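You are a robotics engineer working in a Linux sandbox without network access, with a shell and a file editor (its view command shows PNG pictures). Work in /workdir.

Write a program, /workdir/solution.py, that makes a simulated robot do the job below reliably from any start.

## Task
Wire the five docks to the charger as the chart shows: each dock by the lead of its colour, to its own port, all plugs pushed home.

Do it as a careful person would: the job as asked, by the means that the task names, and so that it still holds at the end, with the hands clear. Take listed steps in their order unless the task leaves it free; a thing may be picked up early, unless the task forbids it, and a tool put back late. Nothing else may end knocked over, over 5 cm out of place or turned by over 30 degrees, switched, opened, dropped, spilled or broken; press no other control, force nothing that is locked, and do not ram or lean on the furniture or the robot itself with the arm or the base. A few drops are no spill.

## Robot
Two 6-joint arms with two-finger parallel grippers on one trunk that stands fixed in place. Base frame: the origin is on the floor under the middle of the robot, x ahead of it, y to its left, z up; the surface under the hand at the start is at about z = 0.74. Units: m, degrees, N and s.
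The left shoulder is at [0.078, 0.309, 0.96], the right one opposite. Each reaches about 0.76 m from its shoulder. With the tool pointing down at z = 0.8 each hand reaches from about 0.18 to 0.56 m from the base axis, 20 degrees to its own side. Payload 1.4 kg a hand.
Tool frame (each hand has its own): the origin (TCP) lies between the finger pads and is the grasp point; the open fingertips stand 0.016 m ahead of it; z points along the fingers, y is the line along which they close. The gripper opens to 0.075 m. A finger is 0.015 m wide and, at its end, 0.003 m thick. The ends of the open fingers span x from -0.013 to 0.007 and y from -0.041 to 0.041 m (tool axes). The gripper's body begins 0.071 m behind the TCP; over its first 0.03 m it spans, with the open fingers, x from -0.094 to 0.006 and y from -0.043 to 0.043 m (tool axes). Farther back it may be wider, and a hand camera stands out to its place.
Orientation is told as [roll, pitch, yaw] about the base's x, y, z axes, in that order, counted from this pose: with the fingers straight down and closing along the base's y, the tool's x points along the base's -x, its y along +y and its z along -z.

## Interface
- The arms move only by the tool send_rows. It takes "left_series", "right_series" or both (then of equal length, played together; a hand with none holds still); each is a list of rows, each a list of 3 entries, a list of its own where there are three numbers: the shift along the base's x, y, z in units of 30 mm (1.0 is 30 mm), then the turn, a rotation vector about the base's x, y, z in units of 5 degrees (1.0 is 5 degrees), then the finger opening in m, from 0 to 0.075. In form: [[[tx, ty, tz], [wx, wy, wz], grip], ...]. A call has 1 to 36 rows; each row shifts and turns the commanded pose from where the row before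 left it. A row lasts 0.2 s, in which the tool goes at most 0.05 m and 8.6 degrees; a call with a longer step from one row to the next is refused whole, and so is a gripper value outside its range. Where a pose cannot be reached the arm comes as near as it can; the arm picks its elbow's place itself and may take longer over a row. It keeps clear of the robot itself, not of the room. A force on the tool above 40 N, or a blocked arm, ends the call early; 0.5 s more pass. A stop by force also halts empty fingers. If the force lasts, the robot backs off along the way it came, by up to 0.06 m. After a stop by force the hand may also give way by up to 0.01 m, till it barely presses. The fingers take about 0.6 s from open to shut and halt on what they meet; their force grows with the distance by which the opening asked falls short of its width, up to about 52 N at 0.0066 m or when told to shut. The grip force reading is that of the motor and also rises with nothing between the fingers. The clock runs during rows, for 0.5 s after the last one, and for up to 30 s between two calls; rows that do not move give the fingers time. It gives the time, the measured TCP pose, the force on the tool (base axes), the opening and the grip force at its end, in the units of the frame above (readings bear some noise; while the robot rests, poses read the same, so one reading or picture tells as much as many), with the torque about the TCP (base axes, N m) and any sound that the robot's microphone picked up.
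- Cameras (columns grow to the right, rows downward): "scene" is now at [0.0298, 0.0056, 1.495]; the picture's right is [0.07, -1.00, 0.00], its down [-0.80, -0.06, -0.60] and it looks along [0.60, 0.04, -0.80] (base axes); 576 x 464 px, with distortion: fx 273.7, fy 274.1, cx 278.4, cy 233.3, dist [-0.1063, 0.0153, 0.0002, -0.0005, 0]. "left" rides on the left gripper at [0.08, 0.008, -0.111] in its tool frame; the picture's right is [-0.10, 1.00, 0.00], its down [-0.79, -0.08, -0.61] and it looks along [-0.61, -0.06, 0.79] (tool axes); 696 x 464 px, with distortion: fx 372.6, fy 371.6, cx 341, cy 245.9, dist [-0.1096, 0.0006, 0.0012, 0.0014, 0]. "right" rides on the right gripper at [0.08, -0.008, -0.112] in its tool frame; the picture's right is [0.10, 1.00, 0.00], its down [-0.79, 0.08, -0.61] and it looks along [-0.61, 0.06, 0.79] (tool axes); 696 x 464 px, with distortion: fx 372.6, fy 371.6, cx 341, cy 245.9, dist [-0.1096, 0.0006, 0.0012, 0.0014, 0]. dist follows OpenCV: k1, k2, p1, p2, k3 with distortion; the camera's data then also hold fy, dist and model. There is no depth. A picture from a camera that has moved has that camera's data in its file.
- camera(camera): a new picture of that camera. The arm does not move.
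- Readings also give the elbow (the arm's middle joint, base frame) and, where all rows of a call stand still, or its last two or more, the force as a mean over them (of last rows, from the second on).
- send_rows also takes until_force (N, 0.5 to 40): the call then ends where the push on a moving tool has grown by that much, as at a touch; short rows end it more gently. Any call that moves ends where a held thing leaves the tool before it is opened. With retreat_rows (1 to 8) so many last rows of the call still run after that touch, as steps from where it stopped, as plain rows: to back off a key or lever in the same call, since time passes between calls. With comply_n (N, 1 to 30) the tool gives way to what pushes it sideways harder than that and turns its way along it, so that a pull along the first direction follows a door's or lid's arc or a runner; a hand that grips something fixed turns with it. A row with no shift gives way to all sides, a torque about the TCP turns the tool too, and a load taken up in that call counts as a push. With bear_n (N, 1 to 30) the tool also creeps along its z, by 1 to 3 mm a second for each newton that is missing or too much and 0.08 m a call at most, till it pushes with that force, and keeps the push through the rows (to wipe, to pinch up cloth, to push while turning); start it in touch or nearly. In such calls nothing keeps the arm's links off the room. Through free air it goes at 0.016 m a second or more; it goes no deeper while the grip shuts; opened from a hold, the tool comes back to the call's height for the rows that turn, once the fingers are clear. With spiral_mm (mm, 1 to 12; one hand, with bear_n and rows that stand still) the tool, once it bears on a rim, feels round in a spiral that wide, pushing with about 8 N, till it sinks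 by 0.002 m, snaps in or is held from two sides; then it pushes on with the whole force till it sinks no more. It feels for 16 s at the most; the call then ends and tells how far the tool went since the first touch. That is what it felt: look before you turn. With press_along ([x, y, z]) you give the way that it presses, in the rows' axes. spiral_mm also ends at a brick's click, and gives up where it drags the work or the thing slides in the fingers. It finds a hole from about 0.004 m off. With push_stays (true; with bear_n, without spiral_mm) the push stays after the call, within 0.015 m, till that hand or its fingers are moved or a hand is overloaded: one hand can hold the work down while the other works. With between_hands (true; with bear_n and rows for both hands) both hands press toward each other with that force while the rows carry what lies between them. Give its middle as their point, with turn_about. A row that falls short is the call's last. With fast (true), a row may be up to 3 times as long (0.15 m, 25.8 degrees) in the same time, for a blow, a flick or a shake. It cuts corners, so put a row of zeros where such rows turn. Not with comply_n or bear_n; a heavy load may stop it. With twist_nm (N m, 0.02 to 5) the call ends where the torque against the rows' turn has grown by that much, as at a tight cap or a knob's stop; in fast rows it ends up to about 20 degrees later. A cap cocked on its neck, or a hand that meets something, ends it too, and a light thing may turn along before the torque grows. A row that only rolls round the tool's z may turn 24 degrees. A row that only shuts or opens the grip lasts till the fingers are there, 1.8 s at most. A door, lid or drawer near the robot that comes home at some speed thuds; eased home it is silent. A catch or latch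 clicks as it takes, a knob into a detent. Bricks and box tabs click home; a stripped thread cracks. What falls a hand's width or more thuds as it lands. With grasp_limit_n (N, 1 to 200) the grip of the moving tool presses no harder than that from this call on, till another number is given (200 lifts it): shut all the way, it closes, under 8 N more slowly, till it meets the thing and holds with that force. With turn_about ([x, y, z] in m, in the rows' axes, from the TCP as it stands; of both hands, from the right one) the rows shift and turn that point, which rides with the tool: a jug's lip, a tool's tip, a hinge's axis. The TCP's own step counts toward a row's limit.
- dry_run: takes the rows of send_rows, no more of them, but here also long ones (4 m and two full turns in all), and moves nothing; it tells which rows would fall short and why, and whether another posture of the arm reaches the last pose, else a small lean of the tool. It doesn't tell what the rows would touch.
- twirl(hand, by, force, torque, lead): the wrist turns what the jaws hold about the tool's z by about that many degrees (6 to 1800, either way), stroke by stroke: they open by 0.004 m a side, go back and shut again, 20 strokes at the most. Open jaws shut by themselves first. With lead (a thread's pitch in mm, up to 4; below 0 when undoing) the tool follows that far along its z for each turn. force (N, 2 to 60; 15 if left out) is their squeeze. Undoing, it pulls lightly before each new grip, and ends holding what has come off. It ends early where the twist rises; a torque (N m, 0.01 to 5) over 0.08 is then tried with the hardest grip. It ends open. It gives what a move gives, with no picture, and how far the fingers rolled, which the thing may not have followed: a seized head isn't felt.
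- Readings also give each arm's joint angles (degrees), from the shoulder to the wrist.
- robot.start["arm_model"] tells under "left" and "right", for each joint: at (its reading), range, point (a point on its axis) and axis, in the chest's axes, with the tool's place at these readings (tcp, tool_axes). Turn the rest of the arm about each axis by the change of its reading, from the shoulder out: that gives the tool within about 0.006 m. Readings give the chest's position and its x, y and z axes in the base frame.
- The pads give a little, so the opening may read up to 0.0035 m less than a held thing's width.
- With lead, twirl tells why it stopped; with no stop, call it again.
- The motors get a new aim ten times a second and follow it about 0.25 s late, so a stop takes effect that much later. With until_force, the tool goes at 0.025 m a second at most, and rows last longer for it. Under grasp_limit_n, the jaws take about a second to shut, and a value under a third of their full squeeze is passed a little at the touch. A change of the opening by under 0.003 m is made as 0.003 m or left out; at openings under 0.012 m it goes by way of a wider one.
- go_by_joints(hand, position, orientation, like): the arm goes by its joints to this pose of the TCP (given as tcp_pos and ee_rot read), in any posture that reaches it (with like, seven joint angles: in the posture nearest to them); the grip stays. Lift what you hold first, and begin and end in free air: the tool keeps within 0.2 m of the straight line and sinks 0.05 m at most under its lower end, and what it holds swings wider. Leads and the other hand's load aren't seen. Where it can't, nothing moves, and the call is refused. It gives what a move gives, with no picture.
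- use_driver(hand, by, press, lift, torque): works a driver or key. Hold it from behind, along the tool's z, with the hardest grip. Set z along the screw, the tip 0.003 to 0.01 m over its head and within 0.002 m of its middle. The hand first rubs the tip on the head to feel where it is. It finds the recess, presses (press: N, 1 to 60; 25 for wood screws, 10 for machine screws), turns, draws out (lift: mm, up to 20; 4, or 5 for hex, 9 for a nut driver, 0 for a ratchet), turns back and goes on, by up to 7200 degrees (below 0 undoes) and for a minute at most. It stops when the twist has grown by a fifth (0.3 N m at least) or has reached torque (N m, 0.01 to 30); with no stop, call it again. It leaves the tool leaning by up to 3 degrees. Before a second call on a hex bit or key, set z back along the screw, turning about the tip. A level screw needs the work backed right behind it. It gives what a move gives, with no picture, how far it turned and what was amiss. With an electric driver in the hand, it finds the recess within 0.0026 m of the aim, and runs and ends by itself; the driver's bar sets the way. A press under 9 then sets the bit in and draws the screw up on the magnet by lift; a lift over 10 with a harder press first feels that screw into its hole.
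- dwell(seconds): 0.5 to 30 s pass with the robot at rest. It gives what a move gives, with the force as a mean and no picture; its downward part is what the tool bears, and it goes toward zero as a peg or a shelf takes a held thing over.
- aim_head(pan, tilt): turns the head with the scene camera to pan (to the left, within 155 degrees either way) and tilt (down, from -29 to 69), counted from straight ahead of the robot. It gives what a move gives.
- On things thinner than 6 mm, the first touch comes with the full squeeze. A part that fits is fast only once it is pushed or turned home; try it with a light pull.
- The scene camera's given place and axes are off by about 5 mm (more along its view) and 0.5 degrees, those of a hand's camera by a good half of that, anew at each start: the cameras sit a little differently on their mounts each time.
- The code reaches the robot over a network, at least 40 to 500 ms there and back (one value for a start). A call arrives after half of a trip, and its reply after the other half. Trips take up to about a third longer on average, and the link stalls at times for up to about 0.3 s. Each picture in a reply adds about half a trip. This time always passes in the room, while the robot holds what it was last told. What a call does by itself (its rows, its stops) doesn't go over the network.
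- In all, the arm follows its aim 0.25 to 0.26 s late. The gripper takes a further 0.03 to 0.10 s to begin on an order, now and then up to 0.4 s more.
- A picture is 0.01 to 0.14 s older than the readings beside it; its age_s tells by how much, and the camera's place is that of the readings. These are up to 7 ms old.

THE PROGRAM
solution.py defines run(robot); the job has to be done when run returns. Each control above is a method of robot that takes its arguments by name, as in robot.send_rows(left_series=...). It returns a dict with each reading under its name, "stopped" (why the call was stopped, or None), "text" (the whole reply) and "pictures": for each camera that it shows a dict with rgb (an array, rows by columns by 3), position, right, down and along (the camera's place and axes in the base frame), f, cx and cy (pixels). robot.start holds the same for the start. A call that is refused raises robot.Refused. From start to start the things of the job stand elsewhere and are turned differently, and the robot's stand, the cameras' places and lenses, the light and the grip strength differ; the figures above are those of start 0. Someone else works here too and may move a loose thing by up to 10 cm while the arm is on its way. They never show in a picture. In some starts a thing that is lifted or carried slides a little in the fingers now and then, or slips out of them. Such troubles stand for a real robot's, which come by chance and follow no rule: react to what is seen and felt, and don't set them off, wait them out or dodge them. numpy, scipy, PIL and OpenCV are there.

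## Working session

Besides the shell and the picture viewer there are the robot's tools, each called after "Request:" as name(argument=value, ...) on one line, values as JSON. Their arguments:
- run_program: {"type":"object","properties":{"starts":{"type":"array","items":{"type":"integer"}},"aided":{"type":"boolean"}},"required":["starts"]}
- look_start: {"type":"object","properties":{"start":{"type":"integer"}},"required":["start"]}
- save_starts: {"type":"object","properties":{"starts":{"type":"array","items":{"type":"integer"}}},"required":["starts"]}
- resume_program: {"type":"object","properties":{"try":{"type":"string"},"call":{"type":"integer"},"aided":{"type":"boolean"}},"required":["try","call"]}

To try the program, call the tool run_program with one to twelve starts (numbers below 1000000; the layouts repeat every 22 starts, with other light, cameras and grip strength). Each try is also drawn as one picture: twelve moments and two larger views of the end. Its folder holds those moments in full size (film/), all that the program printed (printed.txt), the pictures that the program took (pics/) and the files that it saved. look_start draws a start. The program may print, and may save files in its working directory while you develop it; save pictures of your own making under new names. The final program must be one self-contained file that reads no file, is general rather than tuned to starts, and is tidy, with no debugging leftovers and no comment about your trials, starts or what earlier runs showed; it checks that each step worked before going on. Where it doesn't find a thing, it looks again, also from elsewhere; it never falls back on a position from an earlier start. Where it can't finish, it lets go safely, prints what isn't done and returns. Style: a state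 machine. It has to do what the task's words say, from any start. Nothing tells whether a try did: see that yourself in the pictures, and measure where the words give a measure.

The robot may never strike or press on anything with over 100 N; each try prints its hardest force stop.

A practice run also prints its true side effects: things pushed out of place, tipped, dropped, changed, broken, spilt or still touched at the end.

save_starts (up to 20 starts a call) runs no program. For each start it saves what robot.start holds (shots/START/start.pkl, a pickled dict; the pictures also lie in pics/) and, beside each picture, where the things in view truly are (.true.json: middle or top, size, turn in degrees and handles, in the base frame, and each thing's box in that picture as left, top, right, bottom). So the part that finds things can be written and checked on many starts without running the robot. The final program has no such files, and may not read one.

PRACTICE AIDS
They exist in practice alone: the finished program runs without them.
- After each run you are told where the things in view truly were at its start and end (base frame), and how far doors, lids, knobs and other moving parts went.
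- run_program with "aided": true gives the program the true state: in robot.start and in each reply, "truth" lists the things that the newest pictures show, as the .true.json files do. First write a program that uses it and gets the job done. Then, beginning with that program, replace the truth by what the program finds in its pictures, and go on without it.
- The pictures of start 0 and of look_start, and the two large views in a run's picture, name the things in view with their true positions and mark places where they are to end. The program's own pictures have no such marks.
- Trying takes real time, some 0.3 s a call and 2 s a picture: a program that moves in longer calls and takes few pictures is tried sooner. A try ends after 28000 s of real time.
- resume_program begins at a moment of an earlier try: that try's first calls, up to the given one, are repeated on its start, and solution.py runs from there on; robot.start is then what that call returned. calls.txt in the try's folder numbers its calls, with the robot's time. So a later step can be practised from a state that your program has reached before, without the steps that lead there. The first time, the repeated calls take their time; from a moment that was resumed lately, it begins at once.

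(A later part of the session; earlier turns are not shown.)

```bash
cd /workdir && cat src/p5*.py src/p6*.py
```

```text
# ----------------------------------------------------------------------------
# Plugs: found roughly from the head, then fitted to their outline in a hand's view.
# ----------------------------------------------------------------------------

BODY, THICK = 0.027, 0.011
NOSE = BODY / 2 + 0.01                          # from the body's middle to the metal tip's end
WIDTH = {"flat": 0.017, "small": 0.013}
FELT = {"flat": 0.016, "small": 0.012, "on its side": 0.01}     # the opening that reads in a grip
LYING = TABLE + THICK / 2
SIGNS = np.array(list(itertools.product((-1, 1), repeat=3)))
RING = np.stack([np.zeros(8), np.cos(np.arange(8) * np.pi / 4), np.sin(np.arange(8) * np.pi / 4)], -1)
BOOT = np.vstack([RING * 0.0036 - EX * x for x in (BODY / 2, BODY / 2 + 0.0085)])
CORD = np.vstack([RING * 0.003 - EX * (BODY / 2 + 0.008), RING * 0.0045 - EX * 0.04 - EZ * 0.002])


class Eye:
    """Tells the leads' colours in one camera, given how it shows the docks and the table."""

    def __init__(self, white, ground, colours):
        self.white, self.ground, self.colours = white, ground - white, np.array(colours)

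    def shares(self, rgb):
        """For each lead, how much of its colour each pixel has."""
        hue, colours = tint(rgb) - self.white - self.ground, self.colours - self.ground
        lean = hue @ colours.T / length(colours)
        return ((lean / length(colours)) * (lean == lean.max(-1, keepdims=True))
                * (lean > length(hue)[..., None] * np.cos(30 * DEG)))

    def masks(self, view):
        """For each lead, the pixels that show it."""
        masks = (self.shares(blur(view.rgb, 0.6)) > 0.42).astype(np.uint8)
        return cv2.morphologyEx(cv2.morphologyEx(masks, cv2.MORPH_OPEN, disc(1)), cv2.MORPH_CLOSE, disc(1))

    def cover(self, view, lead):
        """How much of each pixel the lead covers; not a number where another lead may hide it."""
        masks = self.masks(view)
        mask, others = masks[..., lead], np.delete(masks, lead, -1).max(-1)
        colour = np.exp(self.colours[lead] @ TINT_AXES)
        chroma = blur(view.rgb, 0.6) @ ((colour - colour.mean()) / np.exp(self.white @ TINT_AXES)).astype(np.float32)
        low, high = cv2.erode(chroma, disc(3)), cv2.dilate(chroma, disc(3))
        edge = (chroma - low) / (high - low + 1e-3)
        cover = np.maximum(cv2.erode(mask, disc(2)), edge * cv2.dilate(mask, disc(1)))
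        return np.where(cv2.dilate(cv2.morphologyEx(others, cv2.MORPH_OPEN, disc(2)), disc(2)), np.nan, cover)


class Plug:
    """A plug's place; its own x points to its tip."""

    def __init__(self, centre, yaw, width, tilt=0.0, roll=0.0):
        self.centre, self.width = np.array(centre, float), width
        self.yaw, self.tilt, self.roll = wrap(yaw), tilt, roll

    @property
    def axes(self):
        return turn(2, self.yaw) @ turn(0, self.roll) @ turn(1, -self.tilt)

    @property
    def kind(self):
        return "flat" if self.width > 0.014 else "small"

    @property
    def tip(self):
        return self.centre + self.axes[:, 0] * NOSE

    @property
    def rear(self):
        return self.centre - self.axes[:, 0] * BODY / 2

    def outline(self, view, pixels, corners):
        """How far inside the outline of a convex part each pixel is, from 0 to 1."""
        uv = view.project(self.centre + corners @ self.axes.T)
        hull = uv[cv2.convexHull(uv.astype(np.float32), returnPoints=False)[:, 0]]
        out = (np.roll(hull, -1, 0) - hull)[:, ::-1] * [1, -1]
        out /= length(out)[:, None] + 1e-9
        return np.clip(0.5 - (pixels @ out.T - (hull * out).sum(1)).max(1) / 3, 0, 1)

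    def misfit(self, view, pixels, cover, glare=False):
        """Difference between a lead's cover of some pixels and this plug's outline.

        With glare, the top face need not show the lead's colour.
        """
        half = np.array([BODY, self.width, THICK]) / 2
        body = (SIGNS[:, None] * (half - 0.0007 * (1 - np.eye(3)))).reshape(-1, 3)
        least = solid = np.maximum(self.outline(view, pixels, body), self.outline(view, pixels, BOOT))
        most = np.maximum(solid, self.outline(view, pixels, CORD))
        if (view.origin - self.centre) @ self.axes[:, 0] > half[0]:
            metal = SIGNS * [0.005, half[1] - 0.002, 0.0028] + EX * (NOSE - 0.005)
            least = least * (1 - self.outline(view, pixels, metal))
        if glare:
            top = self.outline(view, pixels, SIGNS * [half[0], half[1] + 0.002, 0.004] + EZ * (half[2] + 0.003))
            least, most = self.outline(view, pixels, body) * (1 - top), np.maximum(most, top)
        return cover - np.clip(cover, least, most), least


def window(view, cover, point, radius):
    """Every other pixel round a point, and the cover there."""
    r = radius * view.lens[0, 0] / max((point - view.origin) @ view.axes[:, 2], 0.08)
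    rows, columns = np.indices(cover.shape)
    pixels = np.stack([columns, rows], -1)[((rows + columns) % 2 == 0) & ~np.isnan(cover)]
    pixels = pixels[length(pixels - view.project(point)) < r]
    return pixels.astype(float), cover[pixels[:, 1], pixels[:, 0]]


def fit_plug(view, cover, guess, doubt, glare=False):
    """Refines a plug in a view; doubt: of its x, y, z, yaw, width and tilt about its front edge.

    Gives the plug and the share of its outline that the picture contradicts.
    """
    pixels = window(view, cover, guess.centre, 0.028)

    def plug(x):
        x = (x - 1) * doubt
        new = Plug(guess.centre, guess.yaw + x[3], guess.width + x[4], guess.tilt + x[5], guess.roll)
        new.centre += guess.axes @ (x[:3] - EZ * np.sin(x[5]) * BODY / 2)
        return new

    def misfit(x):
        return np.r_[plug(x).misfit(view, *pixels, glare)[0], x - 1]

    rises = np.arange(-2.25, 2.3, 0.5) if doubt[2] else [0.0]
    tilts = [0, -1, -2, -3] if doubt[5] else [0]
    start = min((np.array([0, 0, z, 0, 0, tilt]) + 1 for z in rises for tilt in tilts), key=lambda x: length(misfit(x)))
    best = plug(least_squares(misfit, start, diff_step=1e-3, max_nfev=25, xtol=1e-3).x)
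    errors, inside = best.misfit(view, *pixels, glare)
    return best, ((errors ** 2 * np.where(errors < 0, 1, 0.25)).sum() + 5) / (inside.sum() + 5)


class Hold:
    """How a plug sits in a hand: where its rear face is, and the tool's pitch that makes it level."""

    RISES = np.arange(-0.009, 0.013, 0.0002)

    def __init__(self, plug, tool):
        tcp, axes = tool
        self.rear, self.width = (plug.rear - tcp) @ axes * [1, 0, 1], plug.width
        self.pitch = self.first_pitch = np.arccos(-axes[2, 2]) - plug.tilt
        self.evidence = np.zeros((2, len(self.RISES)))

    def plug(self, tool, pitch=None):
        tcp, axes = tool
        own = axes @ tool_axes(0, self.pitch if pitch is None else pitch).T
        yaw, roll, dip = Rotation.from_matrix(own).as_euler("ZXY")
        return Plug(tcp + axes @ self.rear + own[:, 0] * BODY / 2, yaw, self.width, -dip, roll)

    def front_edge(self, view, eye, lead):
        """For each rise of the plug's front edge: does its colour end there, and how sharply."""
        plug = self.plug(view.tool, self.first_pitch)
        across = np.linspace(-0.27, 0.27, 13)[:, None] * plug.width
        edge = EX * (BODY / 2 - 0.001) + EZ * (THICK / 2 + self.RISES[:, None, None]) + EY * across
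        strip = view.sample(view.rgb, plug.centre + edge @ plug.axes.T, cv2.INTER_CUBIC).mean(1)
        rgb = ndimage.gaussian_filter1d(strip / np.exp(eye.white @ TINT_AXES), 1.0, axis=0)
        hue, (u, v) = tint(rgb + 8), eye.colours[lead] / length(eye.colours[lead])
        noise = 0.02 + 1 / (abs(rgb).mean(1) + 2)
        coloured = ((hue @ [u, v] - abs(hue @ [v, -u]) / 2 - noise) / 0.05).clip(0, 1)
        sharp = length(np.gradient(np.sqrt(rgb.clip(0) + 10), axis=0))
        return ndimage.convolve1d(coloured, np.sign(np.arange(-12, 13)) / 12, mode="nearest"), sharp / (sharp + 0.3)

    def refit(self, view, eye, lead):
        """Takes in one more picture from the hand; gives the share of the outline that it contradicts."""
        tcp, axes = view.tool
        plug, error = fit_plug(view, eye.cover(view, lead), self.plug(view.tool), [0, .001, .003, 0, .0003, 0], glare=True)
        self.rear = (plug.rear - tcp) @ axes
        ends, sharp = self.front_edge(view, eye, lead)
        self.evidence = 0.6 * self.evidence + [ends - (self.RISES / 0.014) ** 2, sharp]
        near = np.exp(-((self.RISES - self.RISES[self.evidence[0].argmax()]) / 0.0015) ** 2 / 2)
        self.pitch = self.first_pitch - np.arcsin(self.RISES[(self.evidence[1] * near).argmax()] / BODY)
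        return error


def table_grid(near, reach):
    """Points a millimetre apart, at the height of a lying plug's middle."""
    steps = np.arange(-reach, reach, 0.001)
    return np.stack(np.meshgrid(near[0] + steps, near[1] + steps, [LYING], indexing="ij"), -1)[:, :, 0]


def plugs_in_view(view, cover, near, reach):
    """The plugs of one lead that lie on the table within a reach of a place."""
    grid = table_grid(near, reach)
    flat = view.sample(cover, grid)
    hidden = np.isnan(flat)
    flat[hidden] = (blur(np.nan_to_num(flat), 4) / (blur(~hidden, 4) + 1e-3))[hidden] > 0.4
    body = cv2.morphologyEx(flat, cv2.MORPH_OPEN, disc(5))
    found = []
    for at in peaks(blur(flat, 5) * cv2.dilate(cv2.erode(flat, disc(5)), disc(2)), 0.5, 22, 3):
        close = length(grid - grid[tuple(at)]) < 0.022
        centre = np.average(grid[close], 0, body[close] + 1e-9)
        pixels = window(view, cover, centre, 0.032)
        guesses = [Plug(centre, yaw, 0.015) for yaw in np.arange(0, 360, 15) * DEG]
        errors = np.array([(guess.misfit(view, *pixels)[0] ** 2).sum() for guess in guesses])
        ends = (errors.argmin(), (errors.argmin() + 12) % 24)
        plug, error = min((fit_plug(view, cover, guesses[k], [.005, .005, 0, 15 * DEG, .002, 0]) for k in ends),
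                          key=lambda fit: fit[1])
        if error < 0.25 and 0.009 < plug.width < 0.02:
            found.append(plug)
    return found


class Surroundings:
    """How other leads lie round a plug, as a hand sees it from above."""

    def __init__(self, view, masks, lead, plug):
        grid = table_grid(plug.centre, 0.11)
        own = view.sample(masks[..., lead].copy(), grid)
        others = view.sample(np.delete(masks, lead, -1).max(-1), grid)
        x, y, _ = np.moveaxis((grid - plug.centre) @ plug.axes, -1, 0)
        beside = abs(y) - plug.width / 2
        self.covered = others[(beside < -0.002) & (x > -0.02) & (x < BODY / 2)].sum() > 12
        self.flanked = others[(beside < 0.011) & (x > -0.016) & (x < 0.01)].sum() > 12
        labels = cv2.connectedComponents(own)[1]
        joined = np.isin(labels, labels[(beside < 0) & (abs(x) < BODY / 2) & (own > 0)])
        near, beyond = (cv2.dilate(part.astype(np.uint8), disc(10)) for part in (joined, own & ~joined))
        self.pinned = (near & beyond & others)[np.hypot(x, y) < 0.1].sum() > 12


def cord_pieces(view, masks, lead, near):
    """Straight pieces of a lead's cord round a place, each with its distance from any other lead or plug."""
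    grid = table_grid(near, 0.16) - EZ * 0.003
    own = view.sample(masks[..., lead].copy(), grid)
    others = view.sample(np.delete(masks, lead, -1).max(-1), grid) | cv2.morphologyEx(own, cv2.MORPH_OPEN, disc(4))
    clear = cv2.distanceTransform(1 - others, cv2.DIST_L2, 3) * 0.001
    points = grid[own > 0]
    for point, free in zip(points[::25], clear[own > 0][::25]):
        piece = points[length(points - point) < 0.014]
        if len(piece) > 40 and free > 0.005:
            _, spread, directions = np.linalg.svd(piece - piece.mean(0), full_matrices=False)
            if spread[1] < 0.27 * spread[0]:
                yield Plug(piece.mean(0), bearing(directions[0]), 0.007), free


class Tabletop:
    """The head's view of the table: its extent, where the leads run and their loose plugs."""

    def __init__(self, view, eye, hiding):
        free = np.ones(view.rgb.shape[:2], np.uint8)
        for low, high in hiding:
            corners = view.project((low + high) / 2 + SIGNS * (high - low) / 2)
            cv2.fillConvexPoly(free, cv2.convexHull(corners.round().astype(np.int32)), 0)
        points = MAP + EZ * LYING
        top, free = view.sample(view.rgb, points, cv2.INTER_CUBIC), view.sample(free, points, cv2.INTER_NEAREST)
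        plain = (length(tint(blur(top, 1.5)) - eye.white - eye.ground) < 0.08) & (top.sum(-1) > 120)
        plain = cv2.morphologyEx(plain.astype(np.uint8), cv2.MORPH_CLOSE, disc(5))
        surface = np.zeros_like(plain)
        parts = blobs(cv2.morphologyEx(plain, cv2.MORPH_OPEN, disc(8)), 1)
        if not parts:
            raise Setback("no table in view")
        cv2.fillConvexPoly(surface, cv2.convexHull(parts[0].astype(np.int32)), 1)
        self.inland = cv2.distanceTransform(np.pad(surface, 1), cv2.DIST_L2, 3)[1:-1, 1:-1] * CELL
        self.shares = ((eye.shares(top) - 0.15) / 0.85).clip(0, 1) * (surface * free)[..., None]
        self.plugs = [self.find_plugs(share) for share in np.moveaxis(self.shares, -1, 0)]

    def cord(self, lead):
        """Points of the table where a lead shows."""
        parts = blobs(self.shares[..., lead] > 0.2, 25)
        return np.vstack([np.empty((0, 3))] + [MAP[part[:, 1], part[:, 0]] + EZ * LYING for part in parts])

    def hazard(self, points, lead):
        """A cost for being near the table's edge or near another lead."""
        cells = ((points - MAP[0, 0])[..., :2] / CELL).round().astype(int).clip(0, np.array(MAP.shape[:2]) - 1)
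        cells = tuple(np.moveaxis(cells, -1, 0))
        others = np.delete(self.shares, lead, -1).max(-1) < 0.3
        clear = cv2.distanceTransform(others.astype(np.uint8), cv2.DIST_L2, 3)[cells] * CELL
        return 8 * (0.025 - clear).clip(0) + 20 * (0.055 - self.inland[cells]).clip(0)

    @staticmethod
    def find_plugs(share):
        found = []
        for at in peaks(blur(share, 2.2), 0.6, 14, 3):
            centre = MAP[tuple(at)]
            for _ in range(3):
                weight = share * (length(MAP - centre) < 0.017)
                centre = np.average(MAP.reshape(-1, 3), 0, weight.ravel())
            near = length(MAP - centre) < 0.05
            offsets, weight = MAP[near] - centre, share[near]
            yaws = np.arange(0, 360, 5) * DEG
            x, y, _ = np.moveaxis(offsets @ turn(2, yaws), -1, 0)
            body = (abs(x) < BODY / 2 + 0.002) & (abs(y) < 0.008)
            tail = (x < -BODY / 2) & (x > -0.035) & (abs(y) < 0.005)
            best = ((body + tail * 1.0 - (x > BODY / 2 + 0.003)) @ weight).argmax()
            width = weight @ ((abs(x[best]) < 0.01) & (abs(y[best]) < 0.016)) * CELL ** 2 / 0.02
            found.append(Plug(centre + EZ * LYING, yaws[best], width))
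        return found


# ----------------------------------------------------------------------------
# Room to move: clearances, routes, grips and places to set a plug down.
# ----------------------------------------------------------------------------

PUSH_PITCH = 43 * DEG                           # keeps the hand off both the table and the socket's face
PITCH_RANGE = np.array([35, 53]) * DEG
PUSH_REACH = 0.38                               # an arm pushes badly farther to the side of its shoulder
HOVER = 0.055
SPREAD = 0.012                                  # how much wider than a thing the fingers open
LEASH = 0.43                                    # how far apart the ends of a cord may be taken
CRUISE = TABLE + 0.085                          # takes the fingers over the cords of seated plugs
STAGES = np.stack(np.meshgrid(np.arange(0.21, 0.62, 0.015), np.arange(-0.72, 0.721, 0.03), [LYING],
                              indexing="ij"), -1)[:, :, 0]
HEADINGS = np.arange(-180, 180, 15) * DEG
FINGER_SECTIONS = [(.002, .012, .003), (-.010, .007, .005), (.002, -.004, .009), (-.020, -.008, .010),
                   (-.002, -.025, .017), (-.035, -.025, .017), (-.005, -.05, .024), (-.035, -.05, .024),
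                   (-.06, -.055, .024)]         # tool x, tool z, thickness
PALM = ([(x, y, -.086, .017) for x in (-.079, -.044, -.009) for y in (-.04, -.014, .014, .04)]
        + [(x, y, z, .007) for x in (-.087, -.001) for y in (-.05, .05) for z in (-.078, -.094)]
        + [(-.044, 0, -.125, .035), (-.044, 0, -.166, .04), (.08, 0, -.111, .022), (.04, 0, -.115, .012)])
TRUNK = np.array([[[-.3, -.48, 0], [.17, .48, .852]], [[-.1, -.06, 0], [.08, .06, 1.6]],
                  [[0, .23, 0], [.135, .38, 1.0]], [[0, -.38, 0], [.135, -.23, 1.0]]])


def hand_spheres(opening):
    fingers = [(x, side * (opening + t) / 2, z, t / 2) for x, z, t in FINGER_SECTIONS for side in (-1, 1)]
    spheres = np.array(fingers + PALM)
    return spheres[:, :3], spheres[:, 3]


def gap(points, radii, boxes):
    """The least distance between any of some spheres (last but one axis) and some boxes."""
    least = np.full(points.shape[:-2], np.inf)
    for low, high in boxes:
        outside = np.maximum(np.maximum(low - points, points - high), 0)
        least = np.minimum(least, (length(outside) - radii).min(-1))
    return least


def box(point, low, high):
    return np.array([point + low, point + high])


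def fixture_boxes(charger, docks):
    """Boxes round the charger, the docks, what stands in them and the chart behind."""
    boxes = [box(charger, -CHARGER * [0, .5, 0], CHARGER * [1, .5, 1]),
             box(charger, [0.02, -0.12, 0], [0.07, 0.12, 0.004]),
             box(charger, [0.075, -0.6, 0], [0.4, 0.6, 0.35])]
    for foot in docks:
        boxes += [box(foot, -DOCK * [0, .5, 0], DOCK * [1, .5, 1]),
                  box(foot, [0.022, -0.025, 0], [0.072, 0.025, 0.27]),
                  box(foot, [-0.02, -0.01, 0], [0, 0.01, 0.009])]
    return boxes


def room(arm, tcp, axes, opening, boxes):
    """Clearance of the hand and forearm at true poses; below zero also where out of reach."""
    tcp, axes = np.broadcast_arrays(tcp[..., None], axes)
    shape, tcp, axes = tcp.shape[:-2], tcp[..., 0].reshape(-1, 3), axes.reshape(-1, 3, 3)
    q, margin = arm.joints_for(tcp, axes)
    result, fine = np.full(len(q), -1.0), margin > 2.5 * DEG
    centres, radii = hand_spheres(opening)
    read_tcp, read_axes, joints, _ = arm.linkage.forward(q[fine])
    hand = tcp[fine, None] + centres @ np.swapaxes(axes[fine], 1, 2)
    forearm = joints[:, None, 3] + np.array([0, .2, .4])[:, None] * (joints[:, None, 2] - joints[:, None, 3])
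    own = gap(read_tcp[:, None] + centres @ np.swapaxes(read_axes, 1, 2), radii, TRUNK)
    result[fine] = np.min([gap(hand, radii, boxes), gap(forearm, 0.05, boxes), np.where(own > 0, own + 0.02, -1),
                           (hand[..., 2] - radii)[:, -len(PALM):].min(1) - TABLE], 0)
    return result.reshape(shape)


def by_joints(arm, poses):
    """Rows through some poses with the joints moving evenly between them."""
    knots = np.array([arm.linkage.inverse(p - arm.model[SHIFT], a)[0] for p, a in poses])
    spans = [max(abs(b - a).max() / (6 * DEG), 1e-6) for a, b in zip(knots, knots[1:])]
    spans = np.r_[0, np.cumsum(np.maximum(spans, length(np.diff([p for p, _ in poses], axis=0)) / 0.03))]
    marks = np.r_[np.linspace(0, spans[-1], int(spans[-1]) + 3)[1:-1], spans[-1] - np.array([.3, .08, 0]) * min(spans[-1] / 2, 1)]
    tcp, axes, _, _ = arm.linkage.forward(np.stack([np.interp(marks, spans, q) for q in knots.T], -1))
    return tcp + arm.model[SHIFT], axes


def route(arm, goal, boxes, anchor=None):
    """Rows to a pose that keep clear of all, and within a cord's length of its anchor."""
    start = arm.pose
    ends = [room(arm, *pose, arm.grip, boxes) for pose in (start, goal)]
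    if ends[1] < 0:
        raise Setback(f"the {arm.side} hand has no room where it is to go")
    lifts = [EZ * up - EX * back for up in (0, 0.045, 0.09, 0.16, 0.24) for back in (0, 0.04, 0.09)]
    ways = sorted(itertools.product(lifts, repeat=2), key=lambda pair: length(pair[0]) + length(pair[1]))
    middle = np.array([0.33, (start[0][1] + goal[0][1]) / 2, 0.96]), tool_axes(0, 0)
    for wanted, detour, (rise, fall) in itertools.product((0.022, 0.008), ([], [middle]), ways):
        poses = [start, (start[0] + rise, start[1]), *detour, (goal[0] + fall, goal[1]), goal]
        for tcp, axes in (arm.sweep(poses, 0.03, 6.5 * DEG), by_joints(arm, poses)):
            way_out, way_in = length(tcp - start[0]), length(tcp - goal[0])
            needed = np.minimum(wanted, np.minimum(ends[0] + way_out / 4, ends[1] + way_in / 4) - 0.003)
            floor = np.minimum(CRUISE, np.minimum(start[0][2] + way_out * 0.6, goal[0][2] + way_in * 0.6)) - 0.004
            leash = np.inf if anchor is None else max(LEASH, length(np.array([start[0], goal[0]]) - anchor).max()) + 0.01
            if ((tcp[:, 2] >= floor).all() and (anchor is None or length(tcp - anchor).max() < leash)
                    and arm.joints_for(tcp, axes)[1].min() > 0.6 * DEG
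                    and abs(np.diff(arm.joints_for(tcp, axes)[0], axis=0)).max(initial=0) < 30 * DEG
                    and (room(arm, tcp, axes, arm.grip, boxes) >= needed).all()):
                return tcp, axes
    raise Setback(f"the {arm.side} hand finds no clear way")


class Grip:
    """A way to hold a lying plug by its sides: from behind or (flipped) from its tip."""

    def __init__(self, arm, pitch, roll=0.0, flipped=False):
        self.arm, self.pitch, self.roll, self.flipped = arm, pitch, roll, flipped
        self.steep = pitch < PITCH_RANGE[0]
        self.can_push = not self.steep and not flipped

    def pose(self, centre, yaw, tilt=0.0):
        """The tool's pose; a steep grip takes the plug's upper part, above any cord beside it."""
        frame = turn(2, yaw) @ turn(1, -tilt) @ turn(2, np.pi * self.flipped)
        axes = frame @ tool_axes(0, self.pitch, self.roll)
        behind, low = 0.007 - 0.005 * self.pitch / PUSH_PITCH, 0.001 if self.steep else 0.003
        return centre - frame @ [behind, 0, low] - axes @ FINGERTIP, axes

    def room(self, centre, yaw, boxes, opening=0.03, tilt=0.0):
        tcp, axes = self.pose(centre, yaw, tilt)
        return np.minimum(*(room(self.arm, tcp + EZ * up, axes, opening, boxes) for up in (0, HOVER)))

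    def winding(self, centre, yaw):
        """The hand's yaw, counted on past a half turn as the arm's joints add up to it."""
        base = bearing(centre - self.arm.linkage.base)
        return base + wrap(yaw + np.pi * self.flipped - base)


class Planner:
    """Chooses grips, and places on the table to set a plug down."""

    def __init__(self, arms, fixtures):
        self.arms, self.fixtures, self.maps = arms, fixtures, {}

    def open_grips(self, plug, boxes):
        """The grips with room at a plug, the plainer ones first; failing those, grips that lean aside."""
        grips = []
        for pitches, rolls in (((43, 38, 48, 0, 15, 28, -12), (0,)), ((0, 15, 28), (-18, 18))):
            for flipped, pitch, roll, arm in itertools.product((False, True), pitches, rolls, self.arms):
                grip = Grip(arm, pitch * DEG, roll * DEG, flipped)
                if grip.room(plug.centre, plug.yaw, boxes, plug.width + SPREAD) > 0.004:
                    grips.append(grip)
            if grips:
                break
        return grips

    def reach(self, grip):
        """At which stages and headings a grip has room."""
        key = grip.arm, grip.pitch, grip.roll
        if key not in self.maps:
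            self.maps[key] = np.stack([Grip(*key).room(STAGES, yaw, self.fixtures) for yaw in HEADINGS], -1) > 0.008
        return np.roll(self.maps[key], len(HEADINGS) // 2 * grip.flipped, -1)

    def pushers(self, home):
        """The arms that can push a plug home there."""
        def fit(arm):
            return min(room(arm, *Grip(arm, pitch).pose(home.centre - EX * back, 0), 0.03, self.fixtures)
                       for pitch in PUSH_PITCH + np.array([-4, 4]) * DEG for back in (0, 0.022))
        near = [arm for arm in self.arms if abs(arm.linkage.base[1] - home.centre[1]) < PUSH_REACH]
        return [arm for arm in near if fit(arm) > 0] or [max(self.arms, key=fit)]

    def readiness(self, home):
        """How surely a plug at each stage and heading can be taken in a grip for pushing it home."""
        return np.max([ndimage.uniform_filter(self.reach(Grip(arm, PUSH_PITCH)) * 1.0, (3, 3, 5),
                                              mode=("constant", "constant", "wrap")) for arm in self.pushers(home)], 0)

    def cheapest(self, grips, plug, anchor, cost, boxes):
        """The grip and the stage with the least cost, given one for each stage and heading; or None.

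        A cord that is bent far round from its other end, the anchor, springs back or loops.
        """
        options, chord = [], bearing(plug.centre - anchor)
        unturned = wrap(plug.yaw - chord) - wrap(bearing(STAGES - anchor) - chord)[..., None]
        for grip in grips:
            turns = grip.winding(STAGES[..., None, :], HEADINGS) - grip.winding(plug.centre, plug.yaw)
            bend = abs(unturned + turns)
            total = cost + 0.04 * abs(turns) + 0.05 * (bend + abs(grip.pitch)) + 3 * (bend - 100 * DEG).clip(0)
            total = np.where(self.reach(grip) & (abs(turns) < 170 * DEG), total, np.inf)
            for at in zip(*np.unravel_index(np.argsort(total, None)[:40], total.shape)):
                if np.isfinite(total[at]) and grip.room(STAGES[at[:2]], HEADINGS[at[2]], boxes) > 0.006:
                    options.append((total[at], grip, Plug(STAGES[at[:2]], HEADINGS[at[2]], plug.width)))
                    break
        return min(options, key=lambda option: option[0])[1:] if options else None
```

```bash
cd /workdir && sed -n 1,345p src/p7*.py
```

```text
# ----------------------------------------------------------------------------
# The job as a state machine: each state does one step, checks it and names the next.
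#
# Cords that hook each other pull plugs out, so the work goes in this order: the dock
# plugs of the leads that lie the right way round; then the leads that lie the wrong
# way round are drawn out lengthwise to their docks' side; then the charger plugs of
# the former; last the latter, one whole lead at a time.
# ----------------------------------------------------------------------------

HEAD_POSES = [(0, 54), (18, 50), (-18, 50), (8, 44), (-8, 58)]
SURVEY_POSES = [(0, 28, 0, 0.24), (24, 36, -13, 0.21), (-24, 36, 13, 0.21), (0, 42, 0, 0.19)]
LOOK_POSES = [(0, 0, 0, 0.2), (0, 12, 0, 0.2), (0, -12, 0, 0.2), (30, 0, 0, 0.2), (-30, 0, 0, 0.2),
              (0, 24, 0, 0.21), (0, 12, 0, 0.26), (0, 28, 0, 0.28), (0, 0, 0, 0.33), (0, 12, 0, 0.4)]
STROKES = [(18, 3), (25, 0), (29, 0), (33, 0), (22, 4), (36, 0)]    # newtons of push, degrees of rocking
AIM_HEIGHTS = [0.0008, 0.0023, -0.0007, 0.0008]
PROUD = 0.0016                                  # a plug that stands out farther is not home
MOST_TRIES = 16


class End:
    """One end of a lead and the socket it belongs in."""

    def __init__(self, lead, kind, socket, name):
        self.lead, self.kind, self.socket, self.name = lead, kind, socket, name
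        self.other = self.plug = None
        self.seated = self.doubted = self.waiting = self.crossed = self.told_apart = False
        self.tries = self.fumbles = self.rolls = self.reseats = 0
        self.stages, self.tows, self.tugs = [], [], []

    @property
    def home(self):
        return Plug(self.socket.point - EX * BODY / 2, 0, WIDTH[self.kind])

    @property
    def place(self):
        return self.home.centre if self.seated or self.plug is None else self.plug.centre

    @property
    def span(self):
        """From this end's socket to the other's."""
        return self.other.socket.point - self.socket.point

    @property
    def needs_tow(self):
        if not self.crossed or self.socket.in_dock or self.other.seated or len(self.tows) > 3:
            return False
        return not self.tows or (self.tows[-1] - self.place)[1] * np.sign(self.span[1]) > 0.08

    def swap(self, plug):
        """What was taken for this end is the lead's other one."""
        self.plug, self.other.plug = self.other.plug, plug
        self.told_apart = self.other.told_apart = True

    def rank(self):
        if self.needs_tow:
            step = 1, length(self.span)
        elif self.crossed:
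            step = 3, -length(self.span), not self.socket.in_dock
        elif self.socket.in_dock:
            step = 0, -length(self.span)
        else:
            step = 2 if self.other.seated else 4, -self.place[1] * np.sign(self.span[1])
        return step[0] > 2, self.waiting and step[0] < 3, *step


class Wiring:
    def __init__(self, robot):
        self.robot = robot
        self.arms = [Arm(robot, side) for side in SIDES]
        self.fixtures, self.ends = [], []
        self.end = self.grip = self.hold = self.taken = self.head_pose = None
        self.looks = self.setbacks = 0
        self.inspected = False
        self.troubles = Setback, robot.Refused, ValueError, IndexError, cv2.error

    def run(self):
        state = self.find_layout
        while state:
            try:
                state = state()
            except self.troubles as trouble:
                print(f"{state.__name__}: {trouble}")
                self.setbacks += 1
                state = self.recover if self.setbacks < 50 else self.finish

    # -- helpers

    def fixed(self):
        return self.fixtures + [box(end.socket.point, [-0.04, -0.009, -0.006], [0, 0.009, 0.006])
                                for end in self.ends if end.seated]

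    def obstacles(self, arm):
        return self.fixed() + [box(other.pose[0], [-0.14, -0.09, -0.02], [0.11, 0.09, 0.3])
                               for other in self.arms if other is not arm]

    def go(self, arm, pose):
        anchor = self.end.other.place if self.taken and self.end.other.seated else None
        arm.travel(*route(arm, pose, self.obstacles(arm), anchor))
        arm.settle()

    def park(self, but=None):
        for arm in self.arms:
            place = np.array([0.22, 0.5 * np.sign(arm.linkage.base[1]), 1.0])
            if arm is not but and length(arm.pose[0] - place) > 0.02:
                self.go(arm, (place, tool_axes(0, 0)))

    def nearest_first(self, point):
        return sorted(self.arms, key=lambda arm: abs(arm.linkage.base[1] - point[1]))

    def head_view(self, number):
        pan, tilt = pose = HEAD_POSES[number % len(HEAD_POSES)]
        if pose != self.head_pose:
            self.robot.aim_head(pan=pan, tilt=tilt)
            self.head_pose = pose
        return View(self.robot.camera(camera="scene")["pictures"]["scene"])

    def views_of(self, point, arms, poses, most):
        """Hand views of a point, from the first few poses of each arm that have room."""
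        for arm in arms:
            origin, camera = arm.camera_in_tool()
            left = most
            for yaw, pitch, roll, distance in poses:
                axes = tool_axes(yaw * DEG, pitch * DEG, roll * DEG)
                tcp = point - axes @ (origin + distance * camera @ [0, -np.sin(17 * DEG), np.cos(17 * DEG)])
                if left and room(arm, tcp, axes, arm.grip, self.fixed()) > 0.026:
                    left -= 1
                    self.park(but=arm)
                    self.go(arm, (tcp, axes))
                    yield arm.look()

    def socket_shift(self, view, socket):
        """How far a socket shows from where the arm's model has it."""
        near = [other for other in self.survey.sockets
                if other.in_dock == socket.in_dock and length(other.point - socket.point) < 0.04]
        shift, score = face_shift(view, near, self.eyes[view.arm].masks(view).max(-1).astype(np.float32))
        if score < 0.3:
            raise Setback("the socket does not show")
        return shift

    # -- states: finding things

    def find_layout(self):
        self.park()
        self.looks += 1
        head = self.head_view(self.looks - 1)
        charger, docks, self.white = find_fixtures(head)
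        self.fixtures = fixture_boxes(charger, docks)
        self.survey = Survey(self.arms, head, charger, docks)
        return self.measure_sockets

    def measure_sockets(self):
        survey, views = self.survey, {arm: [] for arm in self.arms}
        for arm in self.arms:
            docks = sorted(survey.docks, key=lambda dock: abs(dock.point[1] - arm.linkage.base[1]))
            docks = [dock for dock in docks if dock is docks[0] or dock.point[1] * arm.linkage.base[1] > 0]
            for target in docks + [survey.ports[COUNT // 2]]:
                group = [target] if target.in_dock else survey.ports
                for yaw, pitch, roll, distance in SURVEY_POSES:
                    poses = [(yaw * share, pitch - lower, roll, distance)
                             for share in (1, 0.6, 0.3) for lower in (0, 8, 16, 24)]
                    for view in self.views_of(target.point, [arm], poses, 1):
                        reach = 0.015 if not target.in_dock else 0.025 if len(views[arm]) > 1 else 0.042
                        if survey.sight(arm, view, group, reach):
                            views[arm].append(view)
                            survey.fit()
                            survey.sight(arm, view, [s for s in survey.docks if s not in group], 0.008)
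            if len(views[arm]) < 4:
                raise Setback(f"the {arm.side} hand sees too few sockets")
            survey.find_fingertips(arm, views[arm])
        self.park()
        survey.fit()
        if min(len(socket.sightings) for socket in survey.sockets) < 2:
            raise Setback("a socket was not found")
        for socket in survey.sockets:
            socket.learn_face()
        feet = np.array([socket.point for socket in survey.sockets]) - EZ * (SOCKET_HEIGHT - TABLE)
        self.fixtures = fixture_boxes(feet[COUNT + COUNT // 2], feet[:COUNT])
        self.planner, self.survey_views = Planner(self.arms, self.fixtures), views
        return self.read_chart

    def read_chart(self):
        survey, names, numbers, tints = self.survey, [], [], []
        for number in range(len(HEAD_POSES)):
            head = self.head_view(number)
            rows = next(filter(None, (chart_rows(board, self.white) for board in chart_boards(head, self.white))), None)
            if rows is None:
                continue
            tints.append([row[0] for row in rows])
            names.append(likeness([row[1] for row in rows], [dock.label for dock in survey.docks], (110, 16)))
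            numbers.append(likeness([row[2] for row in rows], [port.label for port in survey.ports], (16, 22)))
            (docks, sure_name), (ports, sure_number) = best_match(np.mean(names, 0)), best_match(np.mean(numbers, 0))
            if min(sure_name, sure_number) > 0.18 / len(names):
                break
        else:
            raise Setback("the chart cannot be read")
        colours = np.mean(tints, 0)
        self.eyes = {"head": Eye(self.white, table_tint(survey.head)[0], colours)}
        for arm, views in self.survey_views.items():
            faces = [view.sample(view.rgb, face_grid(dock.point - EZ * 0.008, 0.02, 0.008, 0))
                     for dock in survey.docks for owner, view, _ in dock.sightings if owner is arm]
            self.eyes[arm] = Eye(np.median(tint(faces), (0, 1, 2)), table_tint(*views)[0], colours)
        for lead, (dock, port) in enumerate(zip(docks, ports)):
            name = colour_name(colours[lead])
            print(f"chart: the {name} lead joins dock {dock + 1} and port {port + 1}, from the left")
            flat = End(lead, "flat", survey.ports[port], f"the {name} lead's charger plug")
            small = End(lead, "small", survey.docks[dock], f"the {name} lead's dock plug")
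            flat.other, small.other = small, flat
            self.ends += [flat, small]
        self.looks = 0
        return self.choose

    def follow_lead(self, flat, small):
        """Tells from the head's view which of a lead's loose plugs now lies where."""
        def cost(plugs):
            moved = sum(0.4 if new is None else 0 if end.plug is None else min(length(new.centre - end.place), 0.35)
                        for end, new in zip(loose, plugs))
            both = len(plugs) == 2 and None not in plugs
            return moved + 0.05 * sum(map(seen.index, plugs)) + (0.1 * (plugs[0].width < plugs[1].width) if both else 0)

        loose = [end for end in (flat, small) if not end.seated]
        seen, cord = self.table.plugs[flat.lead] + [None, None], self.table.cord(flat.lead)
        plugs = min(itertools.permutations(seen, len(loose)), key=cost)
        for end, plug in sorted(zip(loose, plugs), key=lambda pair: pair[1] is None):
            if plug is None and len(cord) and (end.plug is None or length(cord - end.place).min() > 0.04):
                plug = Plug(cord[length(cord - end.other.place).argmax()], 0, WIDTH[end.kind])
            end.plug = plug or end.plug
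        if len(loose) == 2 and flat.plug and small.plug:
            flat.crossed = small.crossed = (small.place - flat.place) @ flat.span < 0

    def choose(self):
        """Looks the table over and picks the plug to deal with next."""
        self.park()
        for arm in self.arms:
            if any("pop" in sound for sound in arm.heard):
                for end in self.ends:
                    end.doubted |= end.seated
            arm.heard.clear()
        if any(end.doubted for end in self.ends):
            return self.inspect
        self.table = Tabletop(self.survey.place_head(self.head_view(self.looks)), self.eyes["head"], self.fixed())
        for flat, small in zip(self.ends[::2], self.ends[1::2]):
            self.follow_lead(flat, small)
        return self.take_next

    def take_next(self):
        ends = [end for end in self.ends if not end.seated and end.tries < MOST_TRIES]
        if ends:
            self.end, self.inspected = min(ends, key=End.rank), False
            return self.locate
        if self.inspected:
            return self.finish
        for end in self.ends:
            end.doubted = end.seated
        self.inspected = True
        return self.inspect

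    def spot(self, view, near, reach):
        """Notes the loose plugs of the lead at hand that a view shows; tells if the wanted one is there."""
        end, eye = self.end, self.eyes[view.arm]
        plugs = [plug for plug in plugs_in_view(view, eye.cover(view, end.lead), near, reach)
                 if not end.other.seated or length(plug.centre - end.other.place) > 0.05]
        plugs.sort(key=lambda plug: length(plug.centre - end.place))
        nearer = [plug for plug in plugs
                  if end.plug and length(plug.centre - end.place) < length(plug.centre - end.other.place)]
        for plug in plugs:
            if plug.kind == end.kind or end.other.seated or (end.told_apart and plug in nearer):
                end.plug, self.around = plug, Surroundings(view, eye.masks(view), end.lead, plug)
                return True
        if nearer:
            end.swap(nearer[0])
        return False

    def locate(self):
        """Finds the plug exactly, from above."""
        end = self.end
        end.tries += 1
        end.fumbles += 1
        guess = end.plug
        if guess is not None:
            pushers = self.planner.pushers(end.home)
            arms = [grip.arm for grip in self.planner.open_grips(guess, self.fixed())
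                    if grip.can_push and grip.arm in pushers and not end.needs_tow][:1]
            arms += [arm for arm in self.nearest_first(guess.centre) if arm not in arms]
            for view in self.views_of(guess.centre, arms, LOOK_POSES, 2):
                if self.spot(view, guess.centre, 0.12):
                    return self.plan
                if end.plug is not guess:
                    return self.choose
        return self.search

    def search(self):
        """Looks along the table for a plug that is not where it was thought to be."""
        end = self.end
        self.looks += 1
        if end.fumbles % 2:
            middle = np.mean([socket.point for socket in self.survey.sockets], 0) * [1, 1, 0] - EX * 0.1 + EZ * LYING
            for near in middle + np.outer(np.linspace(-0.5, 0.5, 6), EY):
                for view in self.views_of(near, self.nearest_first(near)[:1], LOOK_POSES[-3:], 1):
                    if self.spot(view, near, 0.19):
                        return self.locate if end.tries < MOST_TRIES else self.choose
        return self.tug

    # -- states: taking a plug

    def stage_cost(self):
        """For each stage and heading, how badly it suits the plug at hand."""
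        end, other = self.end, self.end.other
        moves, from_other = STAGES - end.place, STAGES - other.place
        cost = self.table.hazard(STAGES, end.lead) + 20 * (length(from_other) - LEASH + 0.03).clip(0) * other.seated
        if end.needs_tow:
            lane = sum(ahead.crossed and ahead.socket.in_dock and length(ahead.span) > length(end.span) + 1e-6
                       for ahead in self.ends)
            cost += 4 * abs(STAGES[..., 0] - other.socket.point[0] + 0.09 + 0.055 * lane)
            cost += 2 * abs(STAGES[..., 1] - end.socket.point[1] - 0.5 * np.sign(end.span[1]))
        else:
            cost += sum(0.6 * (length(STAGES - used) < 0.05) for used in end.stages)
            cost += length(moves) + 2 * (-moves @ end.plug.axes[:, 0]).clip(0) + (0.33 - length(from_other)).clip(0)
            cost += 0.5 * length(STAGES - end.home.centre)
        return cost[..., None] + 1.5 * (1 - self.planner.readiness(end.home)) + 0.25 * (abs(HEADINGS) - 75 * DEG).clip(0)

    def plan(self):
        """Takes the plug straight home if a grip allows, else first to a better place."""
        end, around = self.end, self.around
        grips = self.planner.open_grips(end.plug, self.fixed())
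        if (around.covered or around.pinned) and not end.waiting and end.rank()[2] < 3:
            end.waiting, end.tries, end.fumbles = True, end.tries - 1, end.fumbles - 1
            return self.take_next
        if end.fumbles % 3 == 0 or (around.covered and end.fumbles % 3 == 1):
            return self.tug
        steep = [grip for grip in grips if grip.steep]
        direct = [grip for grip in grips if grip.can_push and grip.arm in self.planner.pushers(end.home)]
        awkward = around.flanked and len(end.stages) < 3 or end.fumbles > 1
        if direct and not end.needs_tow and not (steep and awkward):
            self.grip, self.stage = direct[0], None
            return self.grasp
        choice = self.planner.cheapest(steep or grips, end.plug, end.other.place, self.stage_cost(), self.fixed())
        if not choice:
            return self.tug
        self.grip, self.stage = choice
        return self.grasp

    def last_look(self, grip, guess):
        """Fits a plug from just above it. A cord that arches lifts its rear, which shows from behind."""
```

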